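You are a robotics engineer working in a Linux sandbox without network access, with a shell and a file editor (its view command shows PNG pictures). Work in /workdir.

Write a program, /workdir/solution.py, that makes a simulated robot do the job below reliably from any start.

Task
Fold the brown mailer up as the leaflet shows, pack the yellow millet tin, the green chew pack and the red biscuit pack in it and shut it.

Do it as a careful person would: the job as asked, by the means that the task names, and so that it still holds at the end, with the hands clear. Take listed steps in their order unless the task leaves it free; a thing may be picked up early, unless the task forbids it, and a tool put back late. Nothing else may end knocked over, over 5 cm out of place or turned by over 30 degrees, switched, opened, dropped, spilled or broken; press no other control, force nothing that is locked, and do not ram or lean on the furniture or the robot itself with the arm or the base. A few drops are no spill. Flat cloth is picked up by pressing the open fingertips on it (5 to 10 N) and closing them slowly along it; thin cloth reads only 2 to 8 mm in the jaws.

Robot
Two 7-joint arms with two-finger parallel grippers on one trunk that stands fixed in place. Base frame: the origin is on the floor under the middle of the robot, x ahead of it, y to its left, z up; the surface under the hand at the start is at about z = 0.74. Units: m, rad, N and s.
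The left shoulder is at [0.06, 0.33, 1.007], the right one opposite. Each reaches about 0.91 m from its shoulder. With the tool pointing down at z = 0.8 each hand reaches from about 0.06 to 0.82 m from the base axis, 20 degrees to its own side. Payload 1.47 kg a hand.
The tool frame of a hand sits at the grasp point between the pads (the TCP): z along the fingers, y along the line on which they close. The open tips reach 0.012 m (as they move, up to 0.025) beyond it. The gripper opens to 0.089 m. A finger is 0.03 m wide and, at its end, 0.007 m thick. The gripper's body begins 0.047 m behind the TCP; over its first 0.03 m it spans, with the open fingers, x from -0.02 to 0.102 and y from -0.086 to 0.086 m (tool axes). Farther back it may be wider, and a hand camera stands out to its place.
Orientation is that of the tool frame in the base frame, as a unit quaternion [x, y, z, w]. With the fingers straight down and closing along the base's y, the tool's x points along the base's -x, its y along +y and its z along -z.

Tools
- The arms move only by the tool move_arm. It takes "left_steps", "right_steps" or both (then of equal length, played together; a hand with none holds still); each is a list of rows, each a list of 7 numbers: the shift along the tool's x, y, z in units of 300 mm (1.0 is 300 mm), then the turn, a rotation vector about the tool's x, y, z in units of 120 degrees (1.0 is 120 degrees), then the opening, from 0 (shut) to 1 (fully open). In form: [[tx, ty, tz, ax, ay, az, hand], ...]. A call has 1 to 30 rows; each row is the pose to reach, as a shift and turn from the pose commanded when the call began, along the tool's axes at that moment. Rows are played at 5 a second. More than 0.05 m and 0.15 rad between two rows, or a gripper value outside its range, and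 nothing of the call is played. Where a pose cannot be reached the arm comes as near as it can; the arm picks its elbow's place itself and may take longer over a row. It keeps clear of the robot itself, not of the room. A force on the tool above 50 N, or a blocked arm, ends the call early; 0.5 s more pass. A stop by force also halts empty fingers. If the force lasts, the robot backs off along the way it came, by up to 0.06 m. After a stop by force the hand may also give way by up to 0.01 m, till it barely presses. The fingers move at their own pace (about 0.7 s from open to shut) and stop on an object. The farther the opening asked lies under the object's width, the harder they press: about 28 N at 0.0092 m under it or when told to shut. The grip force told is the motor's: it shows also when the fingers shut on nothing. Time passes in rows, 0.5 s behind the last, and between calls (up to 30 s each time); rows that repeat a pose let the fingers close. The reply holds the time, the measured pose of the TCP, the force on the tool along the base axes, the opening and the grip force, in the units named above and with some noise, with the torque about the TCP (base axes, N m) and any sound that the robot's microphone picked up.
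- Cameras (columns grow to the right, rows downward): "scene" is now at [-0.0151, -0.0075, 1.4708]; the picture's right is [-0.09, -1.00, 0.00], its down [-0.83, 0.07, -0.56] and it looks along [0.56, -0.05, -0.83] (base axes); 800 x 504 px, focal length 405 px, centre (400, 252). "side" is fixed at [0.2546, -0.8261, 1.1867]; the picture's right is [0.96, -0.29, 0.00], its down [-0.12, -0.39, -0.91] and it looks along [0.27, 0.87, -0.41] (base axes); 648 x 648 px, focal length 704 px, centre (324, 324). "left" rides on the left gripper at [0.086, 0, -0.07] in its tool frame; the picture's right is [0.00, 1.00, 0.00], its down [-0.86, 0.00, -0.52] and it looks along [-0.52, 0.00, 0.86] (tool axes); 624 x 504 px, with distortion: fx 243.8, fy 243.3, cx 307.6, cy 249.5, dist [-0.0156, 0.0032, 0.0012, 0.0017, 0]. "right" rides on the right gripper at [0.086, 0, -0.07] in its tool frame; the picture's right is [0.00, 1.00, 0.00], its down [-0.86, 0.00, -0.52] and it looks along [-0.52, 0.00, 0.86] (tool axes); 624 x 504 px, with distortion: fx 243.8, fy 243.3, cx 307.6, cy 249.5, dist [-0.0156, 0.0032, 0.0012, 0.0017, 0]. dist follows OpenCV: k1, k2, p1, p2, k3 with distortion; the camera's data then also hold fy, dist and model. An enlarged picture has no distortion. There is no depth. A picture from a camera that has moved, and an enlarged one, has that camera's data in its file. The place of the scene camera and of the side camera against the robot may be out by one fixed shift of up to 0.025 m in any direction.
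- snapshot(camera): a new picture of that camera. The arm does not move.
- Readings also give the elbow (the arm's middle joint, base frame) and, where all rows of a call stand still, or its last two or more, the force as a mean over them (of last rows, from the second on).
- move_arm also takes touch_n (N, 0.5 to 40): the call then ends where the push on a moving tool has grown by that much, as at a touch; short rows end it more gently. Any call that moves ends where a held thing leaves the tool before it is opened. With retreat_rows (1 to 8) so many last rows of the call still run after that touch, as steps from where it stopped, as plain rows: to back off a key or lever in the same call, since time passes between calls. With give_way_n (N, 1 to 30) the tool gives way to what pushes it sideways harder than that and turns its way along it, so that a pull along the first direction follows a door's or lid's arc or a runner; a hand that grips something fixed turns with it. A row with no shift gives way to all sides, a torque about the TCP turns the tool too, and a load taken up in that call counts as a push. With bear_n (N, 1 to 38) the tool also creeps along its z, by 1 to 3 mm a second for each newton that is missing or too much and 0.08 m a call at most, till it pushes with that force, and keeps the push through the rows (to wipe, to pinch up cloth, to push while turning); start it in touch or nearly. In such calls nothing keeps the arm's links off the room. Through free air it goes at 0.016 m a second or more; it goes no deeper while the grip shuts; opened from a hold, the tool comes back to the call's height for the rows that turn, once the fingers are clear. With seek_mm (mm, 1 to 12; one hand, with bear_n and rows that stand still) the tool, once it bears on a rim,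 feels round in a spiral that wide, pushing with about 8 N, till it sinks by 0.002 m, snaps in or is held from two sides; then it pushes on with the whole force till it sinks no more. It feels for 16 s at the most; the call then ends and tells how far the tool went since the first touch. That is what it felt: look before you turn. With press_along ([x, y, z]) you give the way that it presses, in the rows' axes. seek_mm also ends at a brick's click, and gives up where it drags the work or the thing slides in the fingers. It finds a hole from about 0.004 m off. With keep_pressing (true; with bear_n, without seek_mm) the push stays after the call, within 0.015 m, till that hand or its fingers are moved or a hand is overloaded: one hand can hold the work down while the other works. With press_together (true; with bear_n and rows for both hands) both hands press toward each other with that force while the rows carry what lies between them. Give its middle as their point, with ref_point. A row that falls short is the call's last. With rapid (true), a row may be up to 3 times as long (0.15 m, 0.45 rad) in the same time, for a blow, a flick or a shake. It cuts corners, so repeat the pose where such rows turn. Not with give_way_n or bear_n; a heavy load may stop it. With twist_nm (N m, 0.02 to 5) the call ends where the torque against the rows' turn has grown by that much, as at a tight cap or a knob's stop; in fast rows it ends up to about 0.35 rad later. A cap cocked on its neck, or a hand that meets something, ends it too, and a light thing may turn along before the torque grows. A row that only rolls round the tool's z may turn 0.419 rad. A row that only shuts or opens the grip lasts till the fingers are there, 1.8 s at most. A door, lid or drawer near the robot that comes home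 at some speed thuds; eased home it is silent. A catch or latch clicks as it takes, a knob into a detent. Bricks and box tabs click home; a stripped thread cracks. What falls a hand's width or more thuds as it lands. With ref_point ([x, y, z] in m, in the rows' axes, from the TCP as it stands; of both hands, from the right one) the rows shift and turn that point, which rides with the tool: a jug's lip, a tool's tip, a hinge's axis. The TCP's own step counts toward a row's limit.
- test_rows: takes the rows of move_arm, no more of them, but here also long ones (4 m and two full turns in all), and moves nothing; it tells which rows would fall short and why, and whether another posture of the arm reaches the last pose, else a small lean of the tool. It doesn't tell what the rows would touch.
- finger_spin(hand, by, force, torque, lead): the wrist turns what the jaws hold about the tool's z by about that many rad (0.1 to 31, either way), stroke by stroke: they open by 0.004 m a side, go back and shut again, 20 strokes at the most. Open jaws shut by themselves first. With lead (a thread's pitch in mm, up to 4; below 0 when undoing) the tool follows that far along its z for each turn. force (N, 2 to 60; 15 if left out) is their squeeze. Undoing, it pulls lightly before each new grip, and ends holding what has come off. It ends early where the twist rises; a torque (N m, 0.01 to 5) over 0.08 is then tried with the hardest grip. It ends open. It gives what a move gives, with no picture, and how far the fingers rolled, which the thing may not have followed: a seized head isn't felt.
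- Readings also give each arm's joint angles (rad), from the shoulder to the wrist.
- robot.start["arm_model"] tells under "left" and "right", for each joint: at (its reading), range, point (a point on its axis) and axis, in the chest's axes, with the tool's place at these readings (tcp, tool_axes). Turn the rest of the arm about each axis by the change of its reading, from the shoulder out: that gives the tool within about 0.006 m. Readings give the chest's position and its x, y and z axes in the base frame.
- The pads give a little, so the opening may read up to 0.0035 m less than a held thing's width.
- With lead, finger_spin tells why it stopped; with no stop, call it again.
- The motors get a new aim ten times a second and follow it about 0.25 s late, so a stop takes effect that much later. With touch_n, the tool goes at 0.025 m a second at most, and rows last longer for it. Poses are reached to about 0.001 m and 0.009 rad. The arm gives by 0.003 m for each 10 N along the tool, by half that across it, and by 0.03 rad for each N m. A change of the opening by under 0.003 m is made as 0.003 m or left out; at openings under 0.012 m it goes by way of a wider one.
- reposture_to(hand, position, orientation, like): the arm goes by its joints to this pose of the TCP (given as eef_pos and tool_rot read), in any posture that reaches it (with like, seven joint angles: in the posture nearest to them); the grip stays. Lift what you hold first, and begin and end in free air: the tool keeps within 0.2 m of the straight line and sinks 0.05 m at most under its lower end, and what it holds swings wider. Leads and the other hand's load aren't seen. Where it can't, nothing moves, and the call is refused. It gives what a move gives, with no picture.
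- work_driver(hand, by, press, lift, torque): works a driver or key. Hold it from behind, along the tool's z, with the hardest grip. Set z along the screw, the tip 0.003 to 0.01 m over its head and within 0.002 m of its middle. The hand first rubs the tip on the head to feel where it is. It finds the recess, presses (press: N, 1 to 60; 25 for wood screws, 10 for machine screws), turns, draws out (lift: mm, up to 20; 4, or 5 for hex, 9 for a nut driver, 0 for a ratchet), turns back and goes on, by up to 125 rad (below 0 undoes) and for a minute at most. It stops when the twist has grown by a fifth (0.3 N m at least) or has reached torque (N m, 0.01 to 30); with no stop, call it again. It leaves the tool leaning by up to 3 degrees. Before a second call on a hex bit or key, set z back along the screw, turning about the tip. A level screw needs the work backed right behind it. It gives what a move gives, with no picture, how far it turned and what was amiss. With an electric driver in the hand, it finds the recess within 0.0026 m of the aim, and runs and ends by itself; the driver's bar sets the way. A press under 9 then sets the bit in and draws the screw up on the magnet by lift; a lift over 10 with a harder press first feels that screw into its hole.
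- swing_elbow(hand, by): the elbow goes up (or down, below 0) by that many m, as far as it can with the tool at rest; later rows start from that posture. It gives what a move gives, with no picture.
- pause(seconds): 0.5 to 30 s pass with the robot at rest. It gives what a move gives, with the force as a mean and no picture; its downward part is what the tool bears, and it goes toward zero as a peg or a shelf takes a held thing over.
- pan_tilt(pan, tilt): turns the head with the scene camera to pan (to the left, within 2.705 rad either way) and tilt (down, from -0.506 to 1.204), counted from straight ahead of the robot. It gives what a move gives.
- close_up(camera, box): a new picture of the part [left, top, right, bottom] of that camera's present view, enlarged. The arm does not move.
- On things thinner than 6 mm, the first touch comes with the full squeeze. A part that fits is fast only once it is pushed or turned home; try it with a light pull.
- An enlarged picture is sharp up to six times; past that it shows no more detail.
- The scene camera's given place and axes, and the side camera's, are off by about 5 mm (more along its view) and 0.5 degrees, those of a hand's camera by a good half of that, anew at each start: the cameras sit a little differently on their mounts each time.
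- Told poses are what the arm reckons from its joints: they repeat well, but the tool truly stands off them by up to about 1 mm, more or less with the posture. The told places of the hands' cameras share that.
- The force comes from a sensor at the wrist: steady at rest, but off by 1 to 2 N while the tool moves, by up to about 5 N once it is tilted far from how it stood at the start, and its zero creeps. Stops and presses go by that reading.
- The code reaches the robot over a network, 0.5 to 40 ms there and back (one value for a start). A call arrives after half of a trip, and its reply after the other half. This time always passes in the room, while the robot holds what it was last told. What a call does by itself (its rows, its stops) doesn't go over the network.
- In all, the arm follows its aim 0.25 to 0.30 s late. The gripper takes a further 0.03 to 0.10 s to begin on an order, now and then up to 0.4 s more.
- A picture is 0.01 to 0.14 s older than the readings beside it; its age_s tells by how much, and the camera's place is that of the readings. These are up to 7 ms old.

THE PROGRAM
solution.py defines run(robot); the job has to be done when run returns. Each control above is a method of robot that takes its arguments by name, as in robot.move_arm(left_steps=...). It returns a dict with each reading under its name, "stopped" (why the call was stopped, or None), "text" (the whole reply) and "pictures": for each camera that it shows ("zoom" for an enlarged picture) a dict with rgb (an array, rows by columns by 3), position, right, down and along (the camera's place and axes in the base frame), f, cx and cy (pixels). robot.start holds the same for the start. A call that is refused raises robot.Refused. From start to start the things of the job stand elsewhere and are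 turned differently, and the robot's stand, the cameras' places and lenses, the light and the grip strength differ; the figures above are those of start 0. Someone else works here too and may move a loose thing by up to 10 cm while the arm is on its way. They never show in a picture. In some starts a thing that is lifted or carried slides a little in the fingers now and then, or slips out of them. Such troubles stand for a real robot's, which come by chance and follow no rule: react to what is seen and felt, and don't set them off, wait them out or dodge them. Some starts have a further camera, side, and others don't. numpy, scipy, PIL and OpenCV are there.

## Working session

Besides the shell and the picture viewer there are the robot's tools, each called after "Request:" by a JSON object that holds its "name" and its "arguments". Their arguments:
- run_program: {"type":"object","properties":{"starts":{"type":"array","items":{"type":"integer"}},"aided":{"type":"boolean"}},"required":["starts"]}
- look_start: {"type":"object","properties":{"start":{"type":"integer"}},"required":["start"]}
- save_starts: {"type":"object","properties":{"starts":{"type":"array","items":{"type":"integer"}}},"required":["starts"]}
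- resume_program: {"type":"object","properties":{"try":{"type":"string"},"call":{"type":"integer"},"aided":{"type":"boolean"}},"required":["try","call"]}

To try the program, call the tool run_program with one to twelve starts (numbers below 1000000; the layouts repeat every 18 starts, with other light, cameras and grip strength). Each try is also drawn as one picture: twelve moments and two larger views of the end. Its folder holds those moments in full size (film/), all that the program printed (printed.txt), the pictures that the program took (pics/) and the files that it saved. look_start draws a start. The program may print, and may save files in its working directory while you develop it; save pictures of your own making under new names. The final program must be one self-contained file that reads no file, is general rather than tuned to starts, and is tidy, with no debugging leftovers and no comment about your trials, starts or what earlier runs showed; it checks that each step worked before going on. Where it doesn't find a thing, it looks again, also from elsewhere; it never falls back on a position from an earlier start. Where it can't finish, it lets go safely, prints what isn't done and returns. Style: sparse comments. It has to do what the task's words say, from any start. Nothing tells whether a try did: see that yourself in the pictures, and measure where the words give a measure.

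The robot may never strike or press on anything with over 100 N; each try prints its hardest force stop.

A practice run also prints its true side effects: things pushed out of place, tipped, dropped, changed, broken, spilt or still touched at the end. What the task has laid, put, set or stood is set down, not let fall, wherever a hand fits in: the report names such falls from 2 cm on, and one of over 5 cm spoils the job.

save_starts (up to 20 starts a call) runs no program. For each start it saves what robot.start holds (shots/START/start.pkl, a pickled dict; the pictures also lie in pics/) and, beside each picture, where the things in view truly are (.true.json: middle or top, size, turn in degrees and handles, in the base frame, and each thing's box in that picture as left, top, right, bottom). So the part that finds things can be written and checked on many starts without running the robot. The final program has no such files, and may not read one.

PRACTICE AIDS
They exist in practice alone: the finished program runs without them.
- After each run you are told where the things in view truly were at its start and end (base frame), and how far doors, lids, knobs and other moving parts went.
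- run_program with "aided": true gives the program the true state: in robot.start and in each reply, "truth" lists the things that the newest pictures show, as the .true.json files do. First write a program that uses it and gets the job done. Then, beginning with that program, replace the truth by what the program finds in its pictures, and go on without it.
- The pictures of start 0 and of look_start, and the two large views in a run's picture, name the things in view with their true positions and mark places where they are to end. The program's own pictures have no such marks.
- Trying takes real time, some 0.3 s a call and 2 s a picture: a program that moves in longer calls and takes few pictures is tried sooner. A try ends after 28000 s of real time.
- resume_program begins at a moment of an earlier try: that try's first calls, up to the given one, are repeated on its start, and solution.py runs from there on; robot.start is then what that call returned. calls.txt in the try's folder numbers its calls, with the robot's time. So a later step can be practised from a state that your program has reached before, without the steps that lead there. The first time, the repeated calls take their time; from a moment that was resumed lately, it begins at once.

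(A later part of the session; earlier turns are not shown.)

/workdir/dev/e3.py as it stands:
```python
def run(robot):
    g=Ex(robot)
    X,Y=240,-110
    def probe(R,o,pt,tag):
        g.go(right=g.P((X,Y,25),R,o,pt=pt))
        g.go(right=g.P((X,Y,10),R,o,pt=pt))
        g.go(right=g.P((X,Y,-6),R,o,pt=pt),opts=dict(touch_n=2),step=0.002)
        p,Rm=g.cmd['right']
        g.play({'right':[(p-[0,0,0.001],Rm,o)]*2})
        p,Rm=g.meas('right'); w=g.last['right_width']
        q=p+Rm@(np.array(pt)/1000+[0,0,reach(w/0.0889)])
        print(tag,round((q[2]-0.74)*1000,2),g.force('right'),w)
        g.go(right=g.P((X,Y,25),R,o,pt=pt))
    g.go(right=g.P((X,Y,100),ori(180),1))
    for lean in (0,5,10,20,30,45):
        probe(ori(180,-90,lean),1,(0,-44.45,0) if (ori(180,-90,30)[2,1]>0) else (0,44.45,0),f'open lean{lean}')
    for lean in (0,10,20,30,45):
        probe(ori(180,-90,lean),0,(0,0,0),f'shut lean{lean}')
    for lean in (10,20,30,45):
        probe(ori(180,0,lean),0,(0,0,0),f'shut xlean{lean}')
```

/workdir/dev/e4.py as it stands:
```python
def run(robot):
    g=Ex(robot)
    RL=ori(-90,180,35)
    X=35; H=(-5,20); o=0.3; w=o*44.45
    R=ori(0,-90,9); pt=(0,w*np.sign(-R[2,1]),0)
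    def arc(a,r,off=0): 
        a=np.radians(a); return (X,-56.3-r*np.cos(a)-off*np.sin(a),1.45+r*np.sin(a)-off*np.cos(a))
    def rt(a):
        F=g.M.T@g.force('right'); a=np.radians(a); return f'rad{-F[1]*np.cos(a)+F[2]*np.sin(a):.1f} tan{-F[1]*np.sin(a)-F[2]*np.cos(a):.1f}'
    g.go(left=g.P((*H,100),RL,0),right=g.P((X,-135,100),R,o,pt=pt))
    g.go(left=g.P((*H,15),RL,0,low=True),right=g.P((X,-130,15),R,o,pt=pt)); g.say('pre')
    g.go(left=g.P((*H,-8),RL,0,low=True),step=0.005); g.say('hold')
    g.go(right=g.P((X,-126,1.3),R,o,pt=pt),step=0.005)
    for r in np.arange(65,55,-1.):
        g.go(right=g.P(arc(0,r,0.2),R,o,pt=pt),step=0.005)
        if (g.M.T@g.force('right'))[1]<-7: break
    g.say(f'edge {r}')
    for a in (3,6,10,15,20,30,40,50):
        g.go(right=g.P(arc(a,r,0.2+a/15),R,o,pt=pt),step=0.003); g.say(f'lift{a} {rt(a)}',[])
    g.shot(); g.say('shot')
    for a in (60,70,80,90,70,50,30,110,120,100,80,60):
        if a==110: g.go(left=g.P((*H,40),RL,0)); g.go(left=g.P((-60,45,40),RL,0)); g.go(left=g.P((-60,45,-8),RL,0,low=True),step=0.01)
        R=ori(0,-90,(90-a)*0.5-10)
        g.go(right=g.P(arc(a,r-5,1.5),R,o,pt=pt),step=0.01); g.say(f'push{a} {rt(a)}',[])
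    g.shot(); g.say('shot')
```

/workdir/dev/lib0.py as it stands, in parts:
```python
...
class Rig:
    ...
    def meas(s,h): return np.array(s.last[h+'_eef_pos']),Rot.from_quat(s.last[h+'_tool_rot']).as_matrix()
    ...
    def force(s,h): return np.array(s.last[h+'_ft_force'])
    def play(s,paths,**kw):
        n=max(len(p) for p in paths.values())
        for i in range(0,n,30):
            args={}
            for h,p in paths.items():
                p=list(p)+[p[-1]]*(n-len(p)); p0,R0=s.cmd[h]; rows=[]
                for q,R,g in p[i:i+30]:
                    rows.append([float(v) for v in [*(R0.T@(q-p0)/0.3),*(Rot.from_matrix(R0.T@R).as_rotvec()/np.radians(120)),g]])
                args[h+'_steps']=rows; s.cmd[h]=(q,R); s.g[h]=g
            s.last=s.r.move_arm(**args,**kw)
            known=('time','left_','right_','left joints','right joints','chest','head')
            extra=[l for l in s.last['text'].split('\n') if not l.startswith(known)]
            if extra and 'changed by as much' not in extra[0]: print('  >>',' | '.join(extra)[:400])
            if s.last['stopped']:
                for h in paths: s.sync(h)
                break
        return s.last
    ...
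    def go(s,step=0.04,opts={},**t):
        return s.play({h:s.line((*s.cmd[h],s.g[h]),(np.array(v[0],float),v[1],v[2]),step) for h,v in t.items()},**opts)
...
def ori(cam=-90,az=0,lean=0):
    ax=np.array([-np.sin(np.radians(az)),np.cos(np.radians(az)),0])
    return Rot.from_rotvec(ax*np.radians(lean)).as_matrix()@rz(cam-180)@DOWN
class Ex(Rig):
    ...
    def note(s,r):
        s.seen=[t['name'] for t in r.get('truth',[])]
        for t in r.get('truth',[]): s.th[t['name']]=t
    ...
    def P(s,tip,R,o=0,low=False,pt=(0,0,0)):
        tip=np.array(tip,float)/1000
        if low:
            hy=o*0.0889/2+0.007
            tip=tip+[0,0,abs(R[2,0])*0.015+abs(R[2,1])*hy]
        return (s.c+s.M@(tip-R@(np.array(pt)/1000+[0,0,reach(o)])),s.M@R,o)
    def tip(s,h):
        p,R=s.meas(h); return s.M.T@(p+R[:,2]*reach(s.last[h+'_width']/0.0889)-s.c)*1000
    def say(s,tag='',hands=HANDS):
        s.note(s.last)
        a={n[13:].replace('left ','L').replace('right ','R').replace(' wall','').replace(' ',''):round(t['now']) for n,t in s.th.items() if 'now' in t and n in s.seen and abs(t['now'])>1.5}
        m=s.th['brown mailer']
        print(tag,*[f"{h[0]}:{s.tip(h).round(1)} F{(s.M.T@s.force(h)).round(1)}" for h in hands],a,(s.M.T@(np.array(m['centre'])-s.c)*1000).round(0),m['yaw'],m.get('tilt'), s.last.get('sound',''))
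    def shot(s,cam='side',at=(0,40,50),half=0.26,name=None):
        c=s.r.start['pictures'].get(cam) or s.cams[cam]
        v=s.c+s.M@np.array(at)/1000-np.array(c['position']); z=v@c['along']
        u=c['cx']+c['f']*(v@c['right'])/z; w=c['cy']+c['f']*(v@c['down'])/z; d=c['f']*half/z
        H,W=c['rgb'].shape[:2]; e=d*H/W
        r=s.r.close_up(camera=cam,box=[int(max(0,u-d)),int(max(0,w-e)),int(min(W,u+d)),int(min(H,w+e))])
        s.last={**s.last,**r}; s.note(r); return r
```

```bash
cd /workdir; python3 - <<'EOF'
s=open('dev/e4.py').read()
s=s.replace("RL=ori(-90,180,35)","RL=ori(180,140,25)").replace("X=35; H=(-5,20)","X=30; H=(20,20)").replace("ori(0,-90","ori(180,-90")
s=s.replace("g.go(left=g.P((*H,100),RL,0),right","g.go(left=g.P((-50,0,200),ori(0),0));g.go(left=g.P((-50,0,200),ori(90),0));g.go(left=g.P((*H,100),RL,0),right")
s=s.replace("g.go(left=g.P((*H,-8),RL,0,low=True),step=0.005); g.say('hold')","""for z in (0,-4,-8,-12,-16,-20):
        g.go(left=g.P((H[0],H[1]-(3-z)*0.3,z),RL,0,low=True),step=0.005); g.say(f'hold{z}',['left'])
        if g.force('left')[2]>27: break""").replace("np.arange(65,55,-1.)","np.arange(64,50,-1.5)").replace("<-7","<-9")
open('dev/e4.py','w').write(s)
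EOF
cat dev/lib0.py dev/e4.py > solution.py
```

```text
(no output)
```

Request:
{"name": "run_program", "arguments": {"starts": [4], "aided": true}}

```text
start 4: the program ran to its end; ended at 50 s after 46 calls; force stops 0; side effects: treat mailer is still touched; picture: runs/010_start4/film.png
truly, at the start (base frame, m): brown mailer middle [0.493, 0.005, 0.741], turned -80.0 degrees; yellow millet tin middle [0.658, 0.289, 0.748], turned -5.0 degrees; brown mailer inside top [0.497, 0.005, 0.743], turned -80.0 degrees; green chew pack middle [0.63, -0.179, 0.748], turned 116.0 degrees; red biscuit pack middle [0.618, -0.366, 0.748], turned -173.0 degrees; brown mailer left outer wall middle [0.471, 0.134, 0.741], turned to -0.0 degrees (shut 90.0, open 0.0); brown mailer left wall top middle [0.464, 0.17, 0.741], turned to 0.0 degrees (shut 90.0, open 0.0); brown mailer left front ear middle [0.386, 0.108, 0.741], turned to -0.0 degrees (shut 90.0, open 0.0); brown mailer left inner wall middle [0.458, 0.205, 0.741], turned to 0.0 degrees (shut 90.0, open 0.0); brown mailer left back ear middle [0.559, 0.138, 0.741], turned to 0.0 degrees (shut 90.0, open 0.0); brown mailer front wall middle [0.405, -0.01, 0.741], turned to 0.0 degrees (shut 90.0, open 0.0); brown mailer back wall middle [0.582, 0.02, 0.741], turned to -0.0 degrees (shut 90.0, open 0.0); brown mailer left lid wing middle [0.649, 0.145, 0.741], turned to 0.0 degrees (shut 90.0, open 0.0); brown mailer lid middle [0.668, 0.035, 0.741], turned to -0.0 degrees (shut 90.0, open 0.0); brown mailer right front ear middle [0.427, -0.129, 0.741], turned to -0.0 degrees (shut 90.0, open 0.0); brown mailer right inner wall middle [0.528, -0.196, 0.741], turned to 0.0 degrees (shut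 90.0, open 0.0)
truly, at the end (base frame, m): brown mailer middle [0.493, 0.004, 0.741], turned -80.0 degrees; yellow millet tin middle [0.658, 0.289, 0.748], turned -5.0 degrees; brown mailer inside top [0.497, 0.005, 0.743], turned -80.0 degrees; green chew pack middle [0.63, -0.179, 0.748], turned 116.0 degrees; red biscuit pack middle [0.618, -0.366, 0.748], turned -173.0 degrees; brown mailer left back ear middle [0.559, 0.138, 0.741], turned to 0.0 degrees (shut 90.0, open 0.0); brown mailer front wall middle [0.405, -0.011, 0.742], turned to 0.0 degrees (shut 90.0, open 0.0); brown mailer back wall middle [0.581, 0.02, 0.741], turned to 0.0 degrees (shut 90.0, open 0.0); brown mailer left outer wall middle [0.47, 0.134, 0.742], turned to 0.0 degrees (shut 90.0, open 0.0); brown mailer right front ear middle [0.426, -0.129, 0.742], turned to 0.0 degrees (shut 90.0, open 0.0); brown mailer left wall top middle [0.464, 0.17, 0.742], turned to -0.0 degrees (shut 90.0, open 0.0); brown mailer left lid wing middle [0.649, 0.144, 0.742], turned to 0.0 degrees (shut 90.0, open 0.0); brown mailer right outer wall middle [0.515, -0.125, 0.742], turned to 0.0 degrees (shut 90.0, open 0.0); brown mailer lid middle [0.668, 0.034, 0.742], turned to -0.0 degrees (shut 90.0, open 0.0); brown mailer left inner wall middle [0.458, 0.205, 0.742], turned to -0.0 degrees (shut 90.0, open 0.0); brown mailer left front ear middle [0.385, 0.108, 0.742], turned to 0.0 degrees (shut 90.0, open 0.0)
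truly, parts that move: brown mailer left outer wall turns from 90 (shut) to 0 (open) degrees: -0 at the start, -0 to -0 on the way, 0 at the end; brown mailer left wall top turns from 90 (shut) to 0 (open) degrees: 0 at the start, 0 to 0 on the way, -0 at the end; brown mailer left front ear turns from 90 (shut) to 0 (open) degrees: -0 at the start, -0 to -0 on the way, 0 at the end; brown mailer left inner wall turns from 90 (shut) to 0 (open) degrees: 0 at the start, 0 to 0 on the way, -0 at the end; brown mailer left back ear turns from 90 (shut) to 0 (open) degrees: 0 at the start, 0 to 0 on the way, 0 at the end; brown mailer front wall turns from 90 (shut) to 0 (open) degrees: 0 at the start, 0 to 0 on the way, 0 at the end; brown mailer back wall turns from 90 (shut) to 0 (open) degrees: -0 at the start, -0 to -0 on the way, 0 at the end; brown mailer left lid wing turns from 90 (shut) to 0 (open) degrees: 0 at the start, 0 to 0 on the way, 0 at the end
pre l:[20.1 19.6 21.7] F[-0.6  0.1  0.4] r:[  30.4 -117.3   17. ] F[-0.2 -0.1  0.2] {} [0. 0. 1.] -80.0 0 
hold0 l:[20.3 19.9  7.5] F[-0.7 -0.2  1.7] {} [0. 0. 1.] -80.0 0 
hold-4 l:[20.2 19.9  6.9] F[-1.3  0.2  6.8] {} [0. 0. 1.] -80.0 0 
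hold-8 l:[20.3 20.   6.6] F[-4.3 -1.1 13.5] {} [0. 0. 1.] -80.0 0 
hold-12 l:[20.3 20.   6.5] F[-6.2 -2.6 20.6] {} [0. 0. 1.] -80.0 0 
hold-16 l:[20.4 19.9  6.4] F[-7.4 -3.4 25.8] {} [0. 0. 1.] -80.0 0 
hold-20 l:[20.4 19.9  6.4] F[-9.3 -4.7 32.3] {} [0. 0. 1.] -80.0 0 
edge 50.5 l:[20.6 20.2  6.4] F[-8.5 -4.  31.8] r:[ 29.1 -95.    5.9] F[-0.4 -3.   4.2] {} [0. 0. 1.] -80.0 0 
lift3 rad0.2 tan-0.5 {} [0. 0. 1.] -80.0 0 
lift6 rad0.1 tan0.1 {} [0. 0. 1.] -80.0 0 
lift10 rad0.0 tan-0.1 {} [0. 1. 1.] -80.0 0 
lift15 rad0.2 tan0.3 {} [0. 1. 1.] -80.0 0 
lift20 rad0.2 tan-0.1 {} [1. 1. 1.] -80.0 0 
lift30 rad0.2 tan0.1 {} [1. 1. 1.] -80.0 0 
lift40 rad-0.2 tan-0.0 {} [1. 1. 1.] -80.0 0 
lift50 rad0.1 tan0.1 {} [1. 1. 1.] -80.0 0 
shot l:[20.8 20.3  6.4] F[-8.3 -3.9 31.7] r:[ 30.3 -78.7  40.3] F[-0.1 -0.1  0. ] {} [1. 1. 1.] -80.0 0 
push60 rad-0.1 tan0.1 {} [1. 1. 1.] -80.0 0 
push70 rad-0.1 tan-0.0 {} [1. 1. 1.] -80.0 0 
push80 rad-0.2 tan0.0 {} [1. 1. 1.] -80.0 0 
push90 rad8.3 tan12.2 {} [1. 1. 1.] -80.0 0 
push70 rad-0.2 tan-0.2 {} [1. 1. 1.] -80.0 0 
push50 rad0.1 tan-0.1 {} [1. 1. 1.] -80.0 0 
push30 rad-0.1 tan-0.0 {} [1. 1. 1.] -80.0 0 
push110 rad-0.4 tan0.1 {} [ 1. -1.  1.] -80.0 0 
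push120 rad-0.5 tan-0.0 {} [ 1. -0.  1.] -80.0 0 
push100 rad-0.5 tan-0.2 {} [ 1. -0.  1.] -80.0 0 
push80 rad-0.0 tan-0.2 {} [ 1. -0.  1.] -80.0 0 
push60 rad-0.1 tan0.2 {} [ 1. -0.  1.] -80.0 0 
shot l:[-59.6  46.4   6.6] F[-4.1 -4.7 16.3] r:[ 30.2 -67.6  41.3] F[ 0.1 -0.1 -0.2] {} [ 1. -0.  1.] -80.0 0
```

```bash
cd /workdir; cat > dev/e5.py <<'EOF'
def run(robot):
    g=Ex(robot)
    RL=ori(180,140,20)
    X=30; H=(20,10)
    g.go(left=g.P((-50,0,200),ori(0),0));g.go(left=g.P((-50,0,200),ori(90),0))
    g.go(left=g.P((*H,100),RL,0),right=g.P((X,-145,100),ori(-90),0))
    g.go(left=g.P((*H,15),RL,0,low=True))
    g.go(left=g.P((H[0],H[1]-5,-16),RL,0,low=True),step=0.005); g.say('hold',['left'])
    def arc(a,r,off=0): 
        a=np.radians(a); return (X,-56.3-r*np.cos(a)-off*np.sin(a),1.45+r*np.sin(a)-off*np.cos(a))
    def rt(a):
        F=g.M.T@g.force('right'); a=np.radians(a); return f'rad{-F[1]*np.cos(a)+F[2]*np.sin(a):.1f} tan{-F[1]*np.sin(a)-F[2]*np.cos(a):.1f}'
    for name,R,o,d in (('narrow',ori(-90),0,(15,0)),('back',ori(180),0,(0,5.5)),('pad',ori(180,-90,4),0.7,(0,-0.7*44.45))):
        pt=(d[0]*np.sign(R[1,0]),d[1]*np.sign(R[1,1]),0)
        off=1.45 if name!='pad' else 1.0
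        g.go(right=g.P((X,-130,30),R,o,pt=pt))
        g.go(right=g.P(arc(0,70,off),R,o,pt=pt),step=0.01); g.say(name+' down',['right'])
        g.go(right=g.P(arc(0,60,off),R,o,pt=pt),step=0.003); g.say(name+' in',['right'])
        g.play({'right':[g.P(arc(a,60,off),R,o,pt=pt) for a in (2,5,9,14)]}); g.say(name+' up'+rt(14),['right'])
        g.play({'right':[g.cmd['right']+(o,)]*5}); g.say(name+' wait'+rt(14),['right'])
        g.go(right=g.P((X,-135,20),R,o,pt=pt)); g.say('off',[])
        if name=='pad': break
        g.go(right=g.P((X,-115,40),R,o));g.go(right=g.P((X,-115,1),R,o),step=0.01);g.go(right=g.P((X,-115,40),R,o)); g.say('flat',[])
EOF
cat dev/lib0.py dev/e5.py > solution.py
```

```text
(no output)
```

Request:
{"name": "run_program", "arguments": {"starts": [4], "aided": true}}

```text
start 4: the program ran to its end; ended at 44 s after 29 calls; force stops 0; side effects: treat mailer is still touched; picture: runs/011_start4/film.png
truly, at the start (base frame, m): brown mailer middle [0.493, 0.005, 0.741], turned -80.0 degrees; yellow millet tin middle [0.658, 0.289, 0.748], turned -5.0 degrees; brown mailer inside top [0.497, 0.005, 0.743], turned -80.0 degrees; green chew pack middle [0.63, -0.179, 0.748], turned 116.0 degrees; red biscuit pack middle [0.618, -0.366, 0.748], turned -173.0 degrees; brown mailer left outer wall middle [0.471, 0.134, 0.741], turned to -0.0 degrees (shut 90.0, open 0.0); brown mailer left wall top middle [0.464, 0.17, 0.741], turned to 0.0 degrees (shut 90.0, open 0.0); brown mailer left front ear middle [0.386, 0.108, 0.741], turned to -0.0 degrees (shut 90.0, open 0.0); brown mailer left inner wall middle [0.458, 0.205, 0.741], turned to 0.0 degrees (shut 90.0, open 0.0); brown mailer left back ear middle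 [0.559, 0.138, 0.741], turned to 0.0 degrees (shut 90.0, open 0.0); brown mailer front wall middle [0.405, -0.01, 0.741], turned to 0.0 degrees (shut 90.0, open 0.0); brown mailer back wall middle [0.582, 0.02, 0.741], turned to -0.0 degrees (shut 90.0, open 0.0); brown mailer left lid wing middle [0.649, 0.145, 0.741], turned to 0.0 degrees (shut 90.0, open 0.0); brown mailer lid middle [0.668, 0.035, 0.741], turned to -0.0 degrees (shut 90.0, open 0.0); brown mailer right front ear middle [0.427, -0.129, 0.741], turned to -0.0 degrees (shut 90.0, open 0.0); brown mailer right inner wall middle [0.528, -0.196, 0.741], turned to 0.0 degrees (shut 90.0, open 0.0)
truly, at the end (base frame, m): brown mailer middle [0.496, 0.003, 0.741], turned -80.0 degrees; yellow millet tin middle [0.658, 0.289, 0.748], turned -5.0 degrees; brown mailer inside top [0.5, 0.004, 0.743], turned -80.0 degrees; green chew pack middle [0.63, -0.179, 0.748], turned 116.0 degrees; red biscuit pack middle [0.618, -0.366, 0.748], turned -173.0 degrees; brown mailer front wall middle [0.409, -0.012, 0.742], turned to 0.2 degrees (shut 90.0, open 0.0); brown mailer back wall middle [0.585, 0.019, 0.742], turned to 0.0 degrees (shut 90.0, open 0.0); brown mailer right front ear middle [0.43, -0.13, 0.742], turned to 0.0 degrees (shut 90.0, open 0.0); brown mailer right outer wall middle [0.519, -0.126, 0.742], turned to 0.1 degrees (shut 90.0, open 0.0); brown mailer right back ear middle [0.604, -0.1, 0.742], turned to 0.0 degrees (shut 90.0, open 0.0); brown mailer left outer wall middle [0.474, 0.133, 0.741], turned to 0.0 degrees (shut 90.0, open 0.0); brown mailer left front ear middle [0.389, 0.106, 0.742], turned to 0.0 degrees (shut 90.0, open 0.0); brown mailer left back ear middle [0.562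, 0.137, 0.742], turned to 0.0 degrees (shut 90.0, open 0.0); brown mailer right wall top middle [0.525, -0.162, 0.742], turned to -0.0 degrees (shut 90.0, open 0.0); brown mailer lid middle [0.671, 0.034, 0.742], turned to -0.0 degrees (shut 90.0, open 0.0); brown mailer left wall top middle [0.467, 0.169, 0.742], turned to -0.0 degrees (shut 90.0, open 0.0)
truly, parts that move: brown mailer left outer wall turns from 90 (shut) to 0 (open) degrees: -0 at the start, -0 to -0 on the way, 0 at the end; brown mailer left wall top turns from 90 (shut) to 0 (open) degrees: 0 at the start, 0 to 0 on the way, -0 at the end; brown mailer left front ear turns from 90 (shut) to 0 (open) degrees: -0 at the start, -0 to -0 on the way, 0 at the end; brown mailer left inner wall turns from 90 (shut) to 0 (open) degrees: 0 at the start, 0 to 0 on the way, 0 at the end; brown mailer left back ear turns from 90 (shut) to 0 (open) degrees: 0 at the start, 0 to 0 on the way, 0 at the end; brown mailer front wall turns from 90 (shut) to 0 (open) degrees: 0 at the start, 0 to 0.2 on the way, 0.2 at the end; brown mailer back wall turns from 90 (shut) to 0 (open) degrees: -0 at the start, -0 to -0 on the way, 0 at the end; brown mailer left lid wing turns from 90 (shut) to 0 (open) degrees: 0 at the start, 0 to 0 on the way, 0 at the end
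hold l:[20.3  9.   5.1] F[-9.9 -7.2 29.4] {} [0. 0. 1.] -80.0 0 
narrow down r:[  30.4 -141.8    0. ] F[-0.1  0.2  0.3] {} [0. 0. 1.] -80.0 0 
narrow in r:[  30.5 -135.5    0.2] F[ 1.4 -7.4  3.3] {} [1. 2. 1.] -80.0 0 
narrow uprad0.2 tan0.0 r:[  30.  -130.1   15. ] F[-0.1 -0.2  0. ] {} [2. 3. 1.] -80.0 0 
narrow waitrad0.1 tan0.2 r:[  30.1 -130.2   14.9] F[-0.  -0.2 -0.2] {} [2. 3. 1.] -80.0 0 
off {} [2. 3. 1.] -80.0 0 
flat {} [2. 3. 1.] -80.0 0 
back down r:[  29.6 -132.4    0.1] F[-0.1 -0.2  0.2] {} [2. 3. 1.] -80.0 0 
back in r:[  29.9 -125.4    0.3] F[-0.2 -5.9  2.4] {} [2. 3. 1.] -80.0 0 
back uprad-0.0 tan0.2 r:[  30.2 -120.4   14.1] F[ 0.1 -0.  -0.2] {} [2. 3. 1.] -80.0 0 
back waitrad-0.1 tan0.2 r:[  30.  -120.7   14.3] F[ 0.   0.1 -0.2] {} [2. 3. 1.] -80.0 0 
off {} [2. 3. 1.] -80.0 0 
flat {} [2. 3. 1.] -80.0 0 
pad down r:[ 30.5 -95.9   2.8] F[ 0.2  0.1 -0.2] {} [2. 3. 1.] -80.0 0 
pad in r:[ 30.4 -87.6   2.4] F[ 0.7 -3.6  0.4] {} [2. 3. 1.] -80.0 0 
pad uprad0.1 tan0.4 r:[ 30.5 -84.2  17.8] F[ 0.1 -0.2 -0.4] {} [2. 3. 1.] -80.0 0 
pad waitrad0.1 tan0.2 r:[ 30.2 -84.1  17.5] F[ 0.1 -0.1 -0.2] {} [2. 3. 1.] -80.0 0 
off {} [2. 3. 1.] -80.0 0
```

```bash
cd /workdir; cat >> dev/lib0.py <<'EOF'
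    def F(s,h): return s.M.T@s.force(h)
    def servo(s,h,Fd,n=4,c=0.45,mask=(1,1,1)):
        for i in range(n):
            e=(np.array(Fd)-s.F(h))*mask
            if np.linalg.norm(e)<1: break
            p,R=s.cmd[h]; q=p-s.M@e*c/1000
            s.play({h:[((p+q)/2,R,s.g[h]),(q,R,s.g[h])]})
EOF
cat > dev/e5.py <<'EOF'
def run(robot):
    g=Ex(robot)
    RL=ori(180,140,15)
    X=30; H=(25,10)
    g.go(left=g.P((-50,0,200),ori(0),0));g.go(left=g.P((-50,0,200),ori(90),0))
    g.go(left=g.P((*H,100),RL,0),right=g.P((X,-145,100),ori(-90),0))
    g.go(left=g.P((*H,15),RL,0,low=True))
    g.go(left=g.P((H[0],H[1],0),RL,0,low=True),step=0.005)
    g.servo('left',(0,3,28),6); g.say('hold',['left']); print(g.M.T@(g.cmd['left'][0]-g.meas('left')[0])*1000)
    def arc(a,r,off=0): 
        a=np.radians(a); return (X,-56.3-r*np.cos(a)-off*np.sin(a),1.45+r*np.sin(a)-off*np.cos(a))
    def rt(a):
        F=g.F('right'); a=np.radians(a); return np.array([-F[1]*np.cos(a)+F[2]*np.sin(a),-F[1]*np.sin(a)-F[2]*np.cos(a)]).round(1)
    for name,R,o,d in (('pad',ori(180,-90,3),0.9,(0,-0.9*44.45)),('back',ori(180),0,(0,5.5)),('narrow',ori(-90),0,(15,0))):
        pt=(d[0]*np.sign(R[1,0]),d[1]*np.sign(R[1,1]),0)
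        off=1.45 if name!='pad' else 1.2
        g.go(right=g.P((X,-130,30),R,o,pt=pt))
        g.go(right=g.P(arc(0,70,off),R,o,pt=pt),step=0.01); g.say(name+' down',['right'])
        r=63
        for k in range(4):
            g.go(right=g.P(arc(0,r,off),R,o,pt=pt),step=0.003); r-=(8-rt(0)[0])*0.4
        g.say(name+f' in {r:.1f}',['right'])
        for a in (2,4,6,8,10,13,16,20,25,30):
            g.go(right=g.P(arc(a,r,off),R,o,pt=pt),step=0.003); g.note(g.last); f=rt(a); an=g.th['brown mailer front wall']['now']
            print(a,round(r,1),f,an,g.tip('right')[2].round(1),end='; ')
            if f[0]<1: break
            r-=(8-f[0])*0.3
        print()
        g.go(right=g.P((X,-140,30),R,o,pt=pt)); g.say('off',[])
        if name=='narrow': break
        g.go(right=g.P((X,-115,60),R,0));g.go(right=g.P((X,-112,1),R,0),step=0.01);g.go(right=g.P((X,-115,40),R,0)); g.say('flat',[])
EOF
cat dev/lib0.py dev/e5.py > solution.py
```

```text
(no output)
```

Request:
{"name": "run_program", "arguments": {"starts": [4], "aided": true}}

```text
start 4: the program ran to its end; ended at 66 s after 52 calls; force stops 1, the hardest at 50 N; side effects: treat mailer is still touched; picture: runs/012_start4/film.png
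truly, at the start (base frame, m): brown mailer middle [0.493, 0.005, 0.741], turned -80.0 degrees; yellow millet tin middle [0.658, 0.289, 0.748], turned -5.0 degrees; brown mailer inside top [0.497, 0.005, 0.743], turned -80.0 degrees; green chew pack middle [0.63, -0.179, 0.748], turned 116.0 degrees; red biscuit pack middle [0.618, -0.366, 0.748], turned -173.0 degrees; brown mailer left outer wall middle [0.471, 0.134, 0.741], turned to -0.0 degrees (shut 90.0, open 0.0); brown mailer left wall top middle [0.464, 0.17, 0.741], turned to 0.0 degrees (shut 90.0, open 0.0); brown mailer left front ear middle [0.386, 0.108, 0.741], turned to -0.0 degrees (shut 90.0, open 0.0); brown mailer left inner wall middle [0.458, 0.205, 0.741], turned to 0.0 degrees (shut 90.0, open 0.0); brown mailer left back ear middle [0.559, 0.138, 0.741], turned to 0.0 degrees (shut 90.0, open 0.0); brown mailer front wall middle [0.405, -0.01, 0.741], turned to 0.0 degrees (shut 90.0, open 0.0); brown mailer back wall middle [0.582, 0.02, 0.741], turned to -0.0 degrees (shut 90.0, open 0.0); brown mailer left lid wing middle [0.649, 0.145, 0.741], turned to 0.0 degrees (shut 90.0, open 0.0); brown mailer lid middle [0.668, 0.035, 0.741], turned to -0.0 degrees (shut 90.0, open 0.0); brown mailer right front ear middle [0.427, -0.129, 0.741], turned to -0.0 degrees (shut 90.0, open 0.0); brown mailer right inner wall middle [0.528, -0.196, 0.741], turned to 0.0 degrees (shut 90.0, open 0.0)
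truly, at the end (base frame, m): brown mailer middle [0.508, 0.007, 0.741], turned -79.0 degrees; yellow millet tin middle [0.658, 0.289, 0.748], turned -5.0 degrees; brown mailer inside top [0.512, 0.008, 0.743], turned -79.0 degrees; green chew pack middle [0.63, -0.179, 0.748], turned 116.0 degrees; red biscuit pack middle [0.618, -0.366, 0.748], turned -173.0 degrees; brown mailer back wall middle [0.596, 0.024, 0.741], turned to 0.0 degrees (shut 90.0, open 0.0); brown mailer front wall middle [0.42, -0.01, 0.742], turned to 0.1 degrees (shut 90.0, open 0.0); brown mailer right outer wall middle [0.533, -0.122, 0.741], turned to 0.0 degrees (shut 90.0, open 0.0); brown mailer right back ear middle [0.617, -0.094, 0.742], turned to 0.0 degrees (shut 90.0, open 0.0); brown mailer right front ear middle [0.444, -0.127, 0.742], turned to 0.1 degrees (shut 90.0, open 0.0); brown mailer right wall top middle [0.54, -0.158, 0.741], turned to 0.0 degrees (shut 90.0, open 0.0); brown mailer left outer wall middle [0.483, 0.136, 0.742], turned to 0.0 degrees (shut 90.0, open 0.0); brown mailer left back ear middle [0.571, 0.142, 0.742], turned to 0.0 degrees (shut 90.0, open 0.0); brown mailer left front ear middle [0.398, 0.108, 0.742], turned to 0.0 degrees (shut 90.0, open 0.0); brown mailer lid middle [0.682, 0.041, 0.742], turned to 0.0 degrees (shut 90.0, open 0.0); brown mailer right inner wall middle [0.547, -0.193, 0.742], turned to -0.0 degrees (shut 90.0, open 0.0)
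truly, parts that move: brown mailer left outer wall turns from 90 (shut) to 0 (open) degrees: -0 at the start, -0 to -0 on the way, 0 at the end; brown mailer left wall top turns from 90 (shut) to 0 (open) degrees: 0 at the start, 0 to 0 on the way, 0 at the end; brown mailer left front ear turns from 90 (shut) to 0 (open) degrees: -0 at the start, -0 to -0 on the way, 0 at the end; brown mailer left inner wall turns from 90 (shut) to 0 (open) degrees: 0 at the start, 0 to 0 on the way, 0 at the end; brown mailer left back ear turns from 90 (shut) to 0 (open) degrees: 0 at the start, 0 to 0 on the way, 0 at the end; brown mailer front wall turns from 90 (shut) to 0 (open) degrees: 0 at the start, 0 to 0.2 on the way, 0.1 at the end; brown mailer back wall turns from 90 (shut) to 0 (open) degrees: -0 at the start, -0 to -0 on the way, 0 at the end; brown mailer left lid wing turns from 90 (shut) to 0 (open) degrees: 0 at the start, 0 to 0 on the way, 0 at the end
hardest at 50 N
  >> stops so far: 1, the hardest at 50 N
  >> stops so far: 1, the hardest at 50 N
pad in 67.6 r:[ 30.3 -85.6   4.9] F[ 1.3 -7.3  7.7] {} [-1.  6.  1.] -80.0 0 
  >> stops so far: 1, the hardest at 50 N
2 67.6 [ 7.5 -5.1] 0.1 5.7;   >> stops so far: 1, the hardest at 50 N
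4 67.4 [ 7.9 -3.1] 0.1 6.6;   >> stops so far: 1, the hardest at 50 N
6 67.4 [ 6.5 -0.4] 0.1 7.3;   >> stops so far: 1, the hardest at 50 N
8 66.9 [5.9 2.5] 0.1 8.9;   >> stops so far: 1, the hardest at 50 N
10 66.3 [5.9 3.7] 0.1 9.8;   >> stops so far: 1, the hardest at 50 N
13 65.7 [5.4 6.2] 0.1 11.7;   >> stops so far: 1, the hardest at 50 N
16 64.9 [4.6 8.5] 0.1 13.8;   >> stops so far: 1, the hardest at 50 N
20 63.9 [1.4 2.5] 0.1 21.8;   >> stops so far: 1, the hardest at 50 N
25 61.9 [2.4 6.4] 0.1 24.6;   >> stops so far: 1, the hardest at 50 N
30 60.2 [2.4 9.3] 0.1 26.4; 
  >> stops so far: 1, the hardest at 50 N
off {} [0. 6. 1.] -80.0 0 
  >> stops so far: 1, the hardest at 50 N
  >> stops so far: 1, the hardest at 50 N
  >> stops so far: 1, the hardest at 50 N
flat {} [0. 6. 1.] -80.0 0 
  >> stops so far: 1, the hardest at 50 N
  >> stops so far: 1, the hardest at 50 N
back down r:[  30.8 -133.     0.2] F[ 0.1  0.3 -0.2] {} [0. 6. 1.] -80.0 0 
  >> stops so far: 1, the hardest at 50 N
  >> stops so far: 1, the hardest at 50 N
  >> stops so far: 1, the hardest at 50 N
  >> stops so far: 1, the hardest at 50 N
back in 53.1 r:[  31.  -118.6    0.3] F[ 0.5 -2.9  0.7] {} [1. 9. 1.] -79.0 0 
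  >> stops so far: 1, the hardest at 50 N
2 53.1 [-1.6 -3.6] -0.0 2.9; 
  >> stops so far: 1, the hardest at 50 N
off {} [-0. 11.  1.] -79.0 0 
  >> stops so far: 1, the hardest at 50 N
  >> stops so far: 1, the hardest at 50 N
  >> stops so far: 1, the hardest at 50 N
flat {} [-0. 11.  1.] -79.0 0 
  >> stops so far: 1, the hardest at 50 N
  >> stops so far: 1, the hardest at 50 N
narrow down r:[  30.5 -142.4    0.5] F[0.2 0.1 0.8] {} [-0. 11.  1.] -79.0 0 
  >> stops so far: 1, the hardest at 50 N
  >> stops so far: 1, the hardest at 50 N
  >> stops so far: 1, the hardest at 50 N
  >> stops so far: 1, the hardest at 50 N
narrow in 50.4 r:[  29.6 -126.3    0.5] F[ 0.1 -0.2 -0.4] {} [-0. 11.  1.] -79.0 0 
  >> stops so far: 1, the hardest at 50 N
2 50.4 [2.9 0.2] 0.0 1.2;   >> stops so far: 1, the hardest at 50 N
4 48.8 [3.  0.5] 0.1 2.6;   >> stops so far: 1, the hardest at 50 N
6 47.3 [-0.1  0.1] 0.1 5.4; 
  >> stops so far: 1, the hardest at 50 N
off {} [ 1. 15.  1.] -79.0 0
```

```bash
cd /workdir; ls runs/012_start4/film; python3 -c "
from PIL import Image
print(Image.open('runs/012_start4/film.png').size, Image.open(__import__('glob').glob('runs/012_start4/film/03*')[0]).size)"; head -20 runs/012_start4/printed.txt | cut -c1-300; cp runs/012_start4/film/04* pics/a.png
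```

```text
00_0s.png
01_7s.png
02_12s.png
03_18s.png
04_25s.png
05_30s.png
06_41s.png
07_46s.png
08_53s.png
09_58s.png
10_63s.png
11_66s.png
(1280, 1000) (640, 400)
hold l:[26.4 10.6  4.5] F[ 0.4  2.7 27.5] {} [1. 1. 1.] -80.0 0 
[ -5.4184  -9.0523 -20.2697]
  >> stops so far: 1, the hardest at 50 N | stopped in row 3 (left hand): the force on the tool passed its limit at 50 N (the readings are from after the stop); the commanded pose is now the measured one
pad down r:[ 23.  -87.9  22. ] F[-0.1  0.  -0.7] {} [1. 3. 1.] -80.0 0 
  >> stops so far: 1, the hardest at 50 N
  >> stops so far: 1, the hardest at 50 N
  >> stops so far: 1, the hardest at 50 N
  >> stops so far: 1, the hardest at 50 N
pad in 67.6 r:[ 30.3 -85.6   4.9] F[ 1.3 -7.3  7.7] {} [-1.  6.  1.] -80.0 0 
  >> stops so far: 1, the hardest at 50 N
2 67.6 [ 7.5 -5.1] 0.1 5.7;   >> stops so far: 1, the hardest at 50 N
4 67.4 [ 7.9 -3.1] 0.1 6.6;   >> stops so far: 1, the hardest at 50 N
6 67.4 [ 6.5 -0.4] 0.1 7.3;   >> stops so far: 1, the hardest at 50 N
8 66.9 [5.9 2.5] 0.1 8.9;   >> stops so far: 1, the hardest at 50 N
10 66.3 [5.9 3.7] 0.1 9.8;   >> stops so far: 1, the hardest at 50 N
13 65.7 [5.4 6.2] 0.1 11.7;   >> stops so far: 1, the hardest at 50 N
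16 64.9 [4.6 8.5] 0.1 13.8;   >> stops so far: 1, the hardest at 50 N
20 63.9 [1.4 2.5] 0.1 21.8;   >> stops so far: 1, the hardest at 50 N
25 61.9 [2.4 6.4] 0.1 24.6;   >> stops so far: 1, the hardest at 50 N
30 60.2 [2.4 9.3] 0.1 26.4; 
```

View /workdir/pics/a.png

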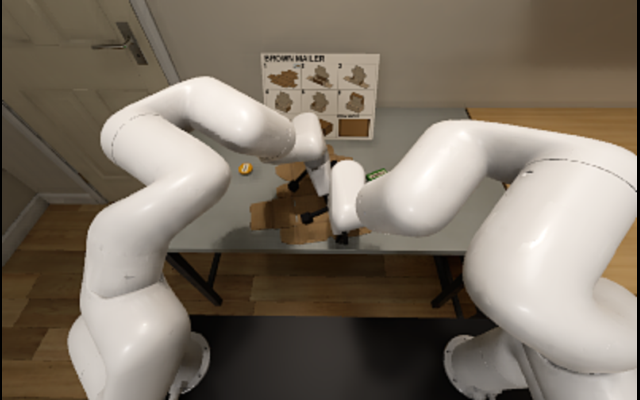

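```bash
cd /workdir; sed -i "s/known=('time',/known=('stops so','time',/" dev/lib0.py; sed -i 's/RL=ori(180,140,15)/RL=ori(180,150,35)/; s/H=(25,10)/H=(25,20)/; s/ori(180,-90,3),0.9,(0,-0.9\*44.45)/ori(180,-90,5),0.55,(0,-0.55*44.45)/; s/off=1.45 if name!=.pad. else 1.2/off=1.45 if name!="pad" else 1.0/' dev/e5.py; cat dev/lib0.py dev/e5.py > solution.py
```

```text
(no output)
```

Request:
{"name": "run_program", "arguments": {"starts": [4], "aided": true}}

```text
start 4: the program ran to its end; ended at 75 s after 68 calls; force stops 0; side effects: treat mailer is still touched; picture: runs/013_start4/film.png
truly, at the start (base frame, m): brown mailer middle [0.493, 0.005, 0.741], turned -80.0 degrees; yellow millet tin middle [0.658, 0.289, 0.748], turned -5.0 degrees; brown mailer inside top [0.497, 0.005, 0.743], turned -80.0 degrees; green chew pack middle [0.63, -0.179, 0.748], turned 116.0 degrees; red biscuit pack middle [0.618, -0.366, 0.748], turned -173.0 degrees; brown mailer left outer wall middle [0.471, 0.134, 0.741], turned to -0.0 degrees (shut 90.0, open 0.0); brown mailer left wall top middle [0.464, 0.17, 0.741], turned to 0.0 degrees (shut 90.0, open 0.0); brown mailer left front ear middle [0.386, 0.108, 0.741], turned to -0.0 degrees (shut 90.0, open 0.0); brown mailer left inner wall middle [0.458, 0.205, 0.741], turned to 0.0 degrees (shut 90.0, open 0.0); brown mailer left back ear middle [0.559, 0.138, 0.741], turned to 0.0 degrees (shut 90.0, open 0.0); brown mailer front wall middle [0.405, -0.01, 0.741], turned to 0.0 degrees (shut 90.0, open 0.0); brown mailer back wall middle [0.582, 0.02, 0.741], turned to -0.0 degrees (shut 90.0, open 0.0); brown mailer left lid wing middle [0.649, 0.145, 0.741], turned to 0.0 degrees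 (shut 90.0, open 0.0); brown mailer lid middle [0.668, 0.035, 0.741], turned to -0.0 degrees (shut 90.0, open 0.0); brown mailer right front ear middle [0.427, -0.129, 0.741], turned to -0.0 degrees (shut 90.0, open 0.0); brown mailer right inner wall middle [0.528, -0.196, 0.741], turned to 0.0 degrees (shut 90.0, open 0.0)
truly, at the end (base frame, m): brown mailer middle [0.494, 0.005, 0.741], turned -80.0 degrees; yellow millet tin middle [0.658, 0.289, 0.748], turned -5.0 degrees; brown mailer inside top [0.498, 0.005, 0.743], turned -80.0 degrees; green chew pack middle [0.63, -0.179, 0.748], turned 116.0 degrees; red biscuit pack middle [0.618, -0.366, 0.748], turned -173.0 degrees; brown mailer back wall middle [0.582, 0.02, 0.741], turned to 0.0 degrees (shut 90.0, open 0.0); brown mailer front wall middle [0.406, -0.011, 0.747], turned to 10.4 degrees (shut 90.0, open 0.0); brown mailer right front ear middle [0.428, -0.129, 0.747], turned to 0.0 degrees (shut 90.0, open 0.0); brown mailer right outer wall middle [0.516, -0.125, 0.741], turned to 0.0 degrees (shut 90.0, open 0.0); brown mailer right back ear middle [0.601, -0.098, 0.742], turned to 0.0 degrees (shut 90.0, open 0.0); brown mailer left back ear middle [0.56, 0.138, 0.742], turned to 0.0 degrees (shut 90.0, open 0.0); brown mailer left outer wall middle [0.471, 0.134, 0.741], turned to 0.0 degrees (shut 90.0, open 0.0); brown mailer lid middle [0.669, 0.035, 0.742], turned to -0.0 degrees (shut 90.0, open 0.0); brown mailer right wall top middle [0.523, -0.161, 0.742], turned to -0.0 degrees (shut 90.0, open 0.0); brown mailer left front ear middle [0.387, 0.108, 0.747], turned to 0.0 degrees (shut 90.0, open 0.0); brown mailer right lid wing middle [0.688, -0.074, 0.742], turned to 0.0 degrees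 (shut 90.0, open 0.0)
truly, parts that move: brown mailer left outer wall turns from 90 (shut) to 0 (open) degrees: -0 at the start, -0 to -0 on the way, 0 at the end; brown mailer left wall top turns from 90 (shut) to 0 (open) degrees: 0 at the start, 0 to 0 on the way, 0 at the end; brown mailer left front ear turns from 90 (shut) to 0 (open) degrees: -0 at the start, -0 to -0 on the way, 0 at the end; brown mailer left inner wall turns from 90 (shut) to 0 (open) degrees: 0 at the start, 0 to 0 on the way, 0 at the end; brown mailer left back ear turns from 90 (shut) to 0 (open) degrees: 0 at the start, 0 to 0 on the way, 0 at the end; brown mailer front wall turns from 90 (shut) to 0 (open) degrees: 0 at the start, 0 to 31.5 on the way, 10.4 at the end; brown mailer back wall turns from 90 (shut) to 0 (open) degrees: -0 at the start, -0 to -0 on the way, 0 at the end; brown mailer left lid wing turns from 90 (shut) to 0 (open) degrees: 0 at the start, 0 to 0 on the way, 0 at the end
hold l:[25.7 20.7  9.2] F[-0.1  2.7 27.6] {} [0. 0. 1.] -80.0 0 
[ -4.7883  -8.56   -18.8047]
pad down r:[  29.7 -101.9    3.1] F[-0.  -0.2  0. ] {} [0. 0. 1.] -80.0 0 
pad in 59.8 r:[ 31.  -96.5   2.3] F[ 1.5 -7.5  3.5] {} [0. 0. 1.] -80.0 0 
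2 59.8 [8.1 0.5] 0.1 2.4; 4 59.9 [7.8 0.7] 1.8 4.7; 6 59.8 [7.9 1.5] 3.5 6.6; 8 59.8 [7.5 2.2] 5.4 8.7; 10 59.6 [7.2 2.7] 7.0 10.5; 13 59.4 [6.1 3.3] 9.9 13.7; 16 58.8 [7.7 3.9] 11.9 16.2; 20 58.7 [8.4 5.1] 14.9 19.4; 25 58.8 [8.1 5. ] 19.6 24.4; 30 58.9 [9.2 5.2] 23.9 29.4; 
off {'front': 5} [0. 1. 1.] -80.0 0 
flat {'front': 5} [0. 1. 1.] -80.0 0 
back down r:[  30.  -131.5    0.6] F[ 0.2 -0.   0.1] {'front': 4} [0. 1. 1.] -80.0 0 
back in 62.0 r:[  29.7 -128.6    0.2] F[ 0.2 -7.4  3.4] {'front': 4} [0. 1. 1.] -80.0 0 
2 62.0 [ 7.7 -0.3] 4.8 0.8; 4 61.9 [7.2 0.1] 6.4 2.7; 6 61.7 [7.5 0.5] 8.4 5.1; 8 61.6 [7.3 0.9] 10.4 7.3; 10 61.3 [7.1 1.2] 12.1 9.3; 13 61.1 [6.6 1.9] 13.9 12.2; 16 60.7 [6.1 2.8] 16.3 15.1; 20 60.1 [7.1 3.3] 19.3 18.0; 25 59.8 [6.9 4.5] 23.8 23.1; 30 59.5 [7.3 4.6] 28.9 28.2; 
off {'front': 8} [0. 1. 1.] -80.0 0 
flat {'front': 7} [0. 1. 1.] -80.0 0 
narrow down r:[  30.4 -140.9    0.1] F[-0.1 -0.1  0. ] {'front': 7} [0. 1. 1.] -80.0 0 
narrow in 60.5 r:[  30.4 -136.     0.2] F[ 1.3 -7.4  3.3] {'front': 7} [0. 1. 1.] -80.0 0 
2 60.5 [ 6.4 -0.1] 7.5 1.2; 4 60.0 [6.3 0.3] 9.1 2.8; 6 59.5 [8.1 0.6] 10.4 4.5; 8 59.5 [7.7 0.9] 12.8 7.3; 10 59.4 [7.7 1.5] 14.3 8.7; 13 59.3 [5.9 1.9] 17.4 12.3; 16 58.7 [7.4 2.2] 20.0 15.1; 20 58.5 [6.9 2.7] 23.0 18.4; 25 58.2 [5.8 3.7] 27.8 23.5; 30 57.5 [7.7 4. ] 31.5 26.9; 
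off {'front': 10} [0. 1. 1.] -80.0 0
```

```bash
cd /workdir; cat > dev/e6.py <<'EOF'
def run(robot):
    g=Ex(robot)
    RL=ori(90,165,38)
    X=30; H=(10,35)
    g.go(left=g.P((-50,0,200),ori(0),0));g.go(left=g.P((-50,0,200),ori(90),0))
    g.go(left=g.P((*H,100),RL,0),right=g.P((X,-145,100),ori(180),0))
    g.go(left=g.P((*H,15),RL,0,low=True))
    g.go(left=g.P((H[0],H[1],0),RL,0,low=True),step=0.005)
    g.servo('left',(0,3,30),6); g.say('hold',['left'])
    def arc(a,r,off=0,X=X): 
        a=np.radians(a); return (X,-56.3-r*np.cos(a)-off*np.sin(a),1.45+r*np.sin(a)-off*np.cos(a))
    def rt(a):
        F=g.F('right'); a=np.radians(a); return np.array([-F[1]*np.cos(a)+F[2]*np.sin(a),-F[1]*np.sin(a)-F[2]*np.cos(a)]).round(1)
    def an(): g.note(g.last); return g.th['brown mailer front wall']['now']
    R=ori(180); o=0; pt=(0,5.5*np.sign(R[1,1]),0); off=1.45
    g.go(right=g.P((X,-130,30),R,o,pt=pt))
    g.go(right=g.P(arc(0,70,off),R,o,pt=pt),step=0.01)
    r=63
    for k in range(4):
        g.go(right=g.P(arc(0,r,off),R,o,pt=pt),step=0.003); r-=(9-rt(0)[0])*0.4
    g.play({'right':[g.P(arc(a,r-min(a,20)*0.1,off+a*0.05),R,o,pt=pt) for a in np.arange(3,55,3)]}); g.say(f'up {rt(54)}')
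    g.go(right=g.P(arc(54,85,15),R,o,pt=pt)); print('free',an())
    last=an()
    X=60
    for top in (70,90,110,130,150,165):
        def pose(a): return g.P(arc(a,58,1.5,X),ori(180,-90,max(0,110-a)*0.45),0,pt=pt)
        a0=last-8
        g.go(right=g.P(arc(a0,85,10,X),ori(180,-90,max(0,110-a0)*0.45),0,pt=pt)); g.go(right=pose(a0))
        g.play({'right':[pose(a) for a in np.linspace(a0,top,10)]}); print(top,'push',an(),rt(top),end=' ')
        g.play({'right':[pose(top)]*10}); print('wait',an(),rt(top),end=' ')
        g.play({'right':[pose(a) for a in np.linspace(top,top-20,5)]}); print('back20',an(),rt(top-20),end=' ')
        g.play({'right':[pose(a) for a in np.linspace(top-20,max(25,top-75),8)]}); print('free',an(),rt(top-75),end=' ')
        robot.pause(seconds=10); g.play({'right':[g.cmd['right']+(0,)]}); last=an(); print('later',last)
    g.shot(); g.say()
EOF
cat dev/lib0.py dev/e6.py > solution.py
```

```text
(no output)
```

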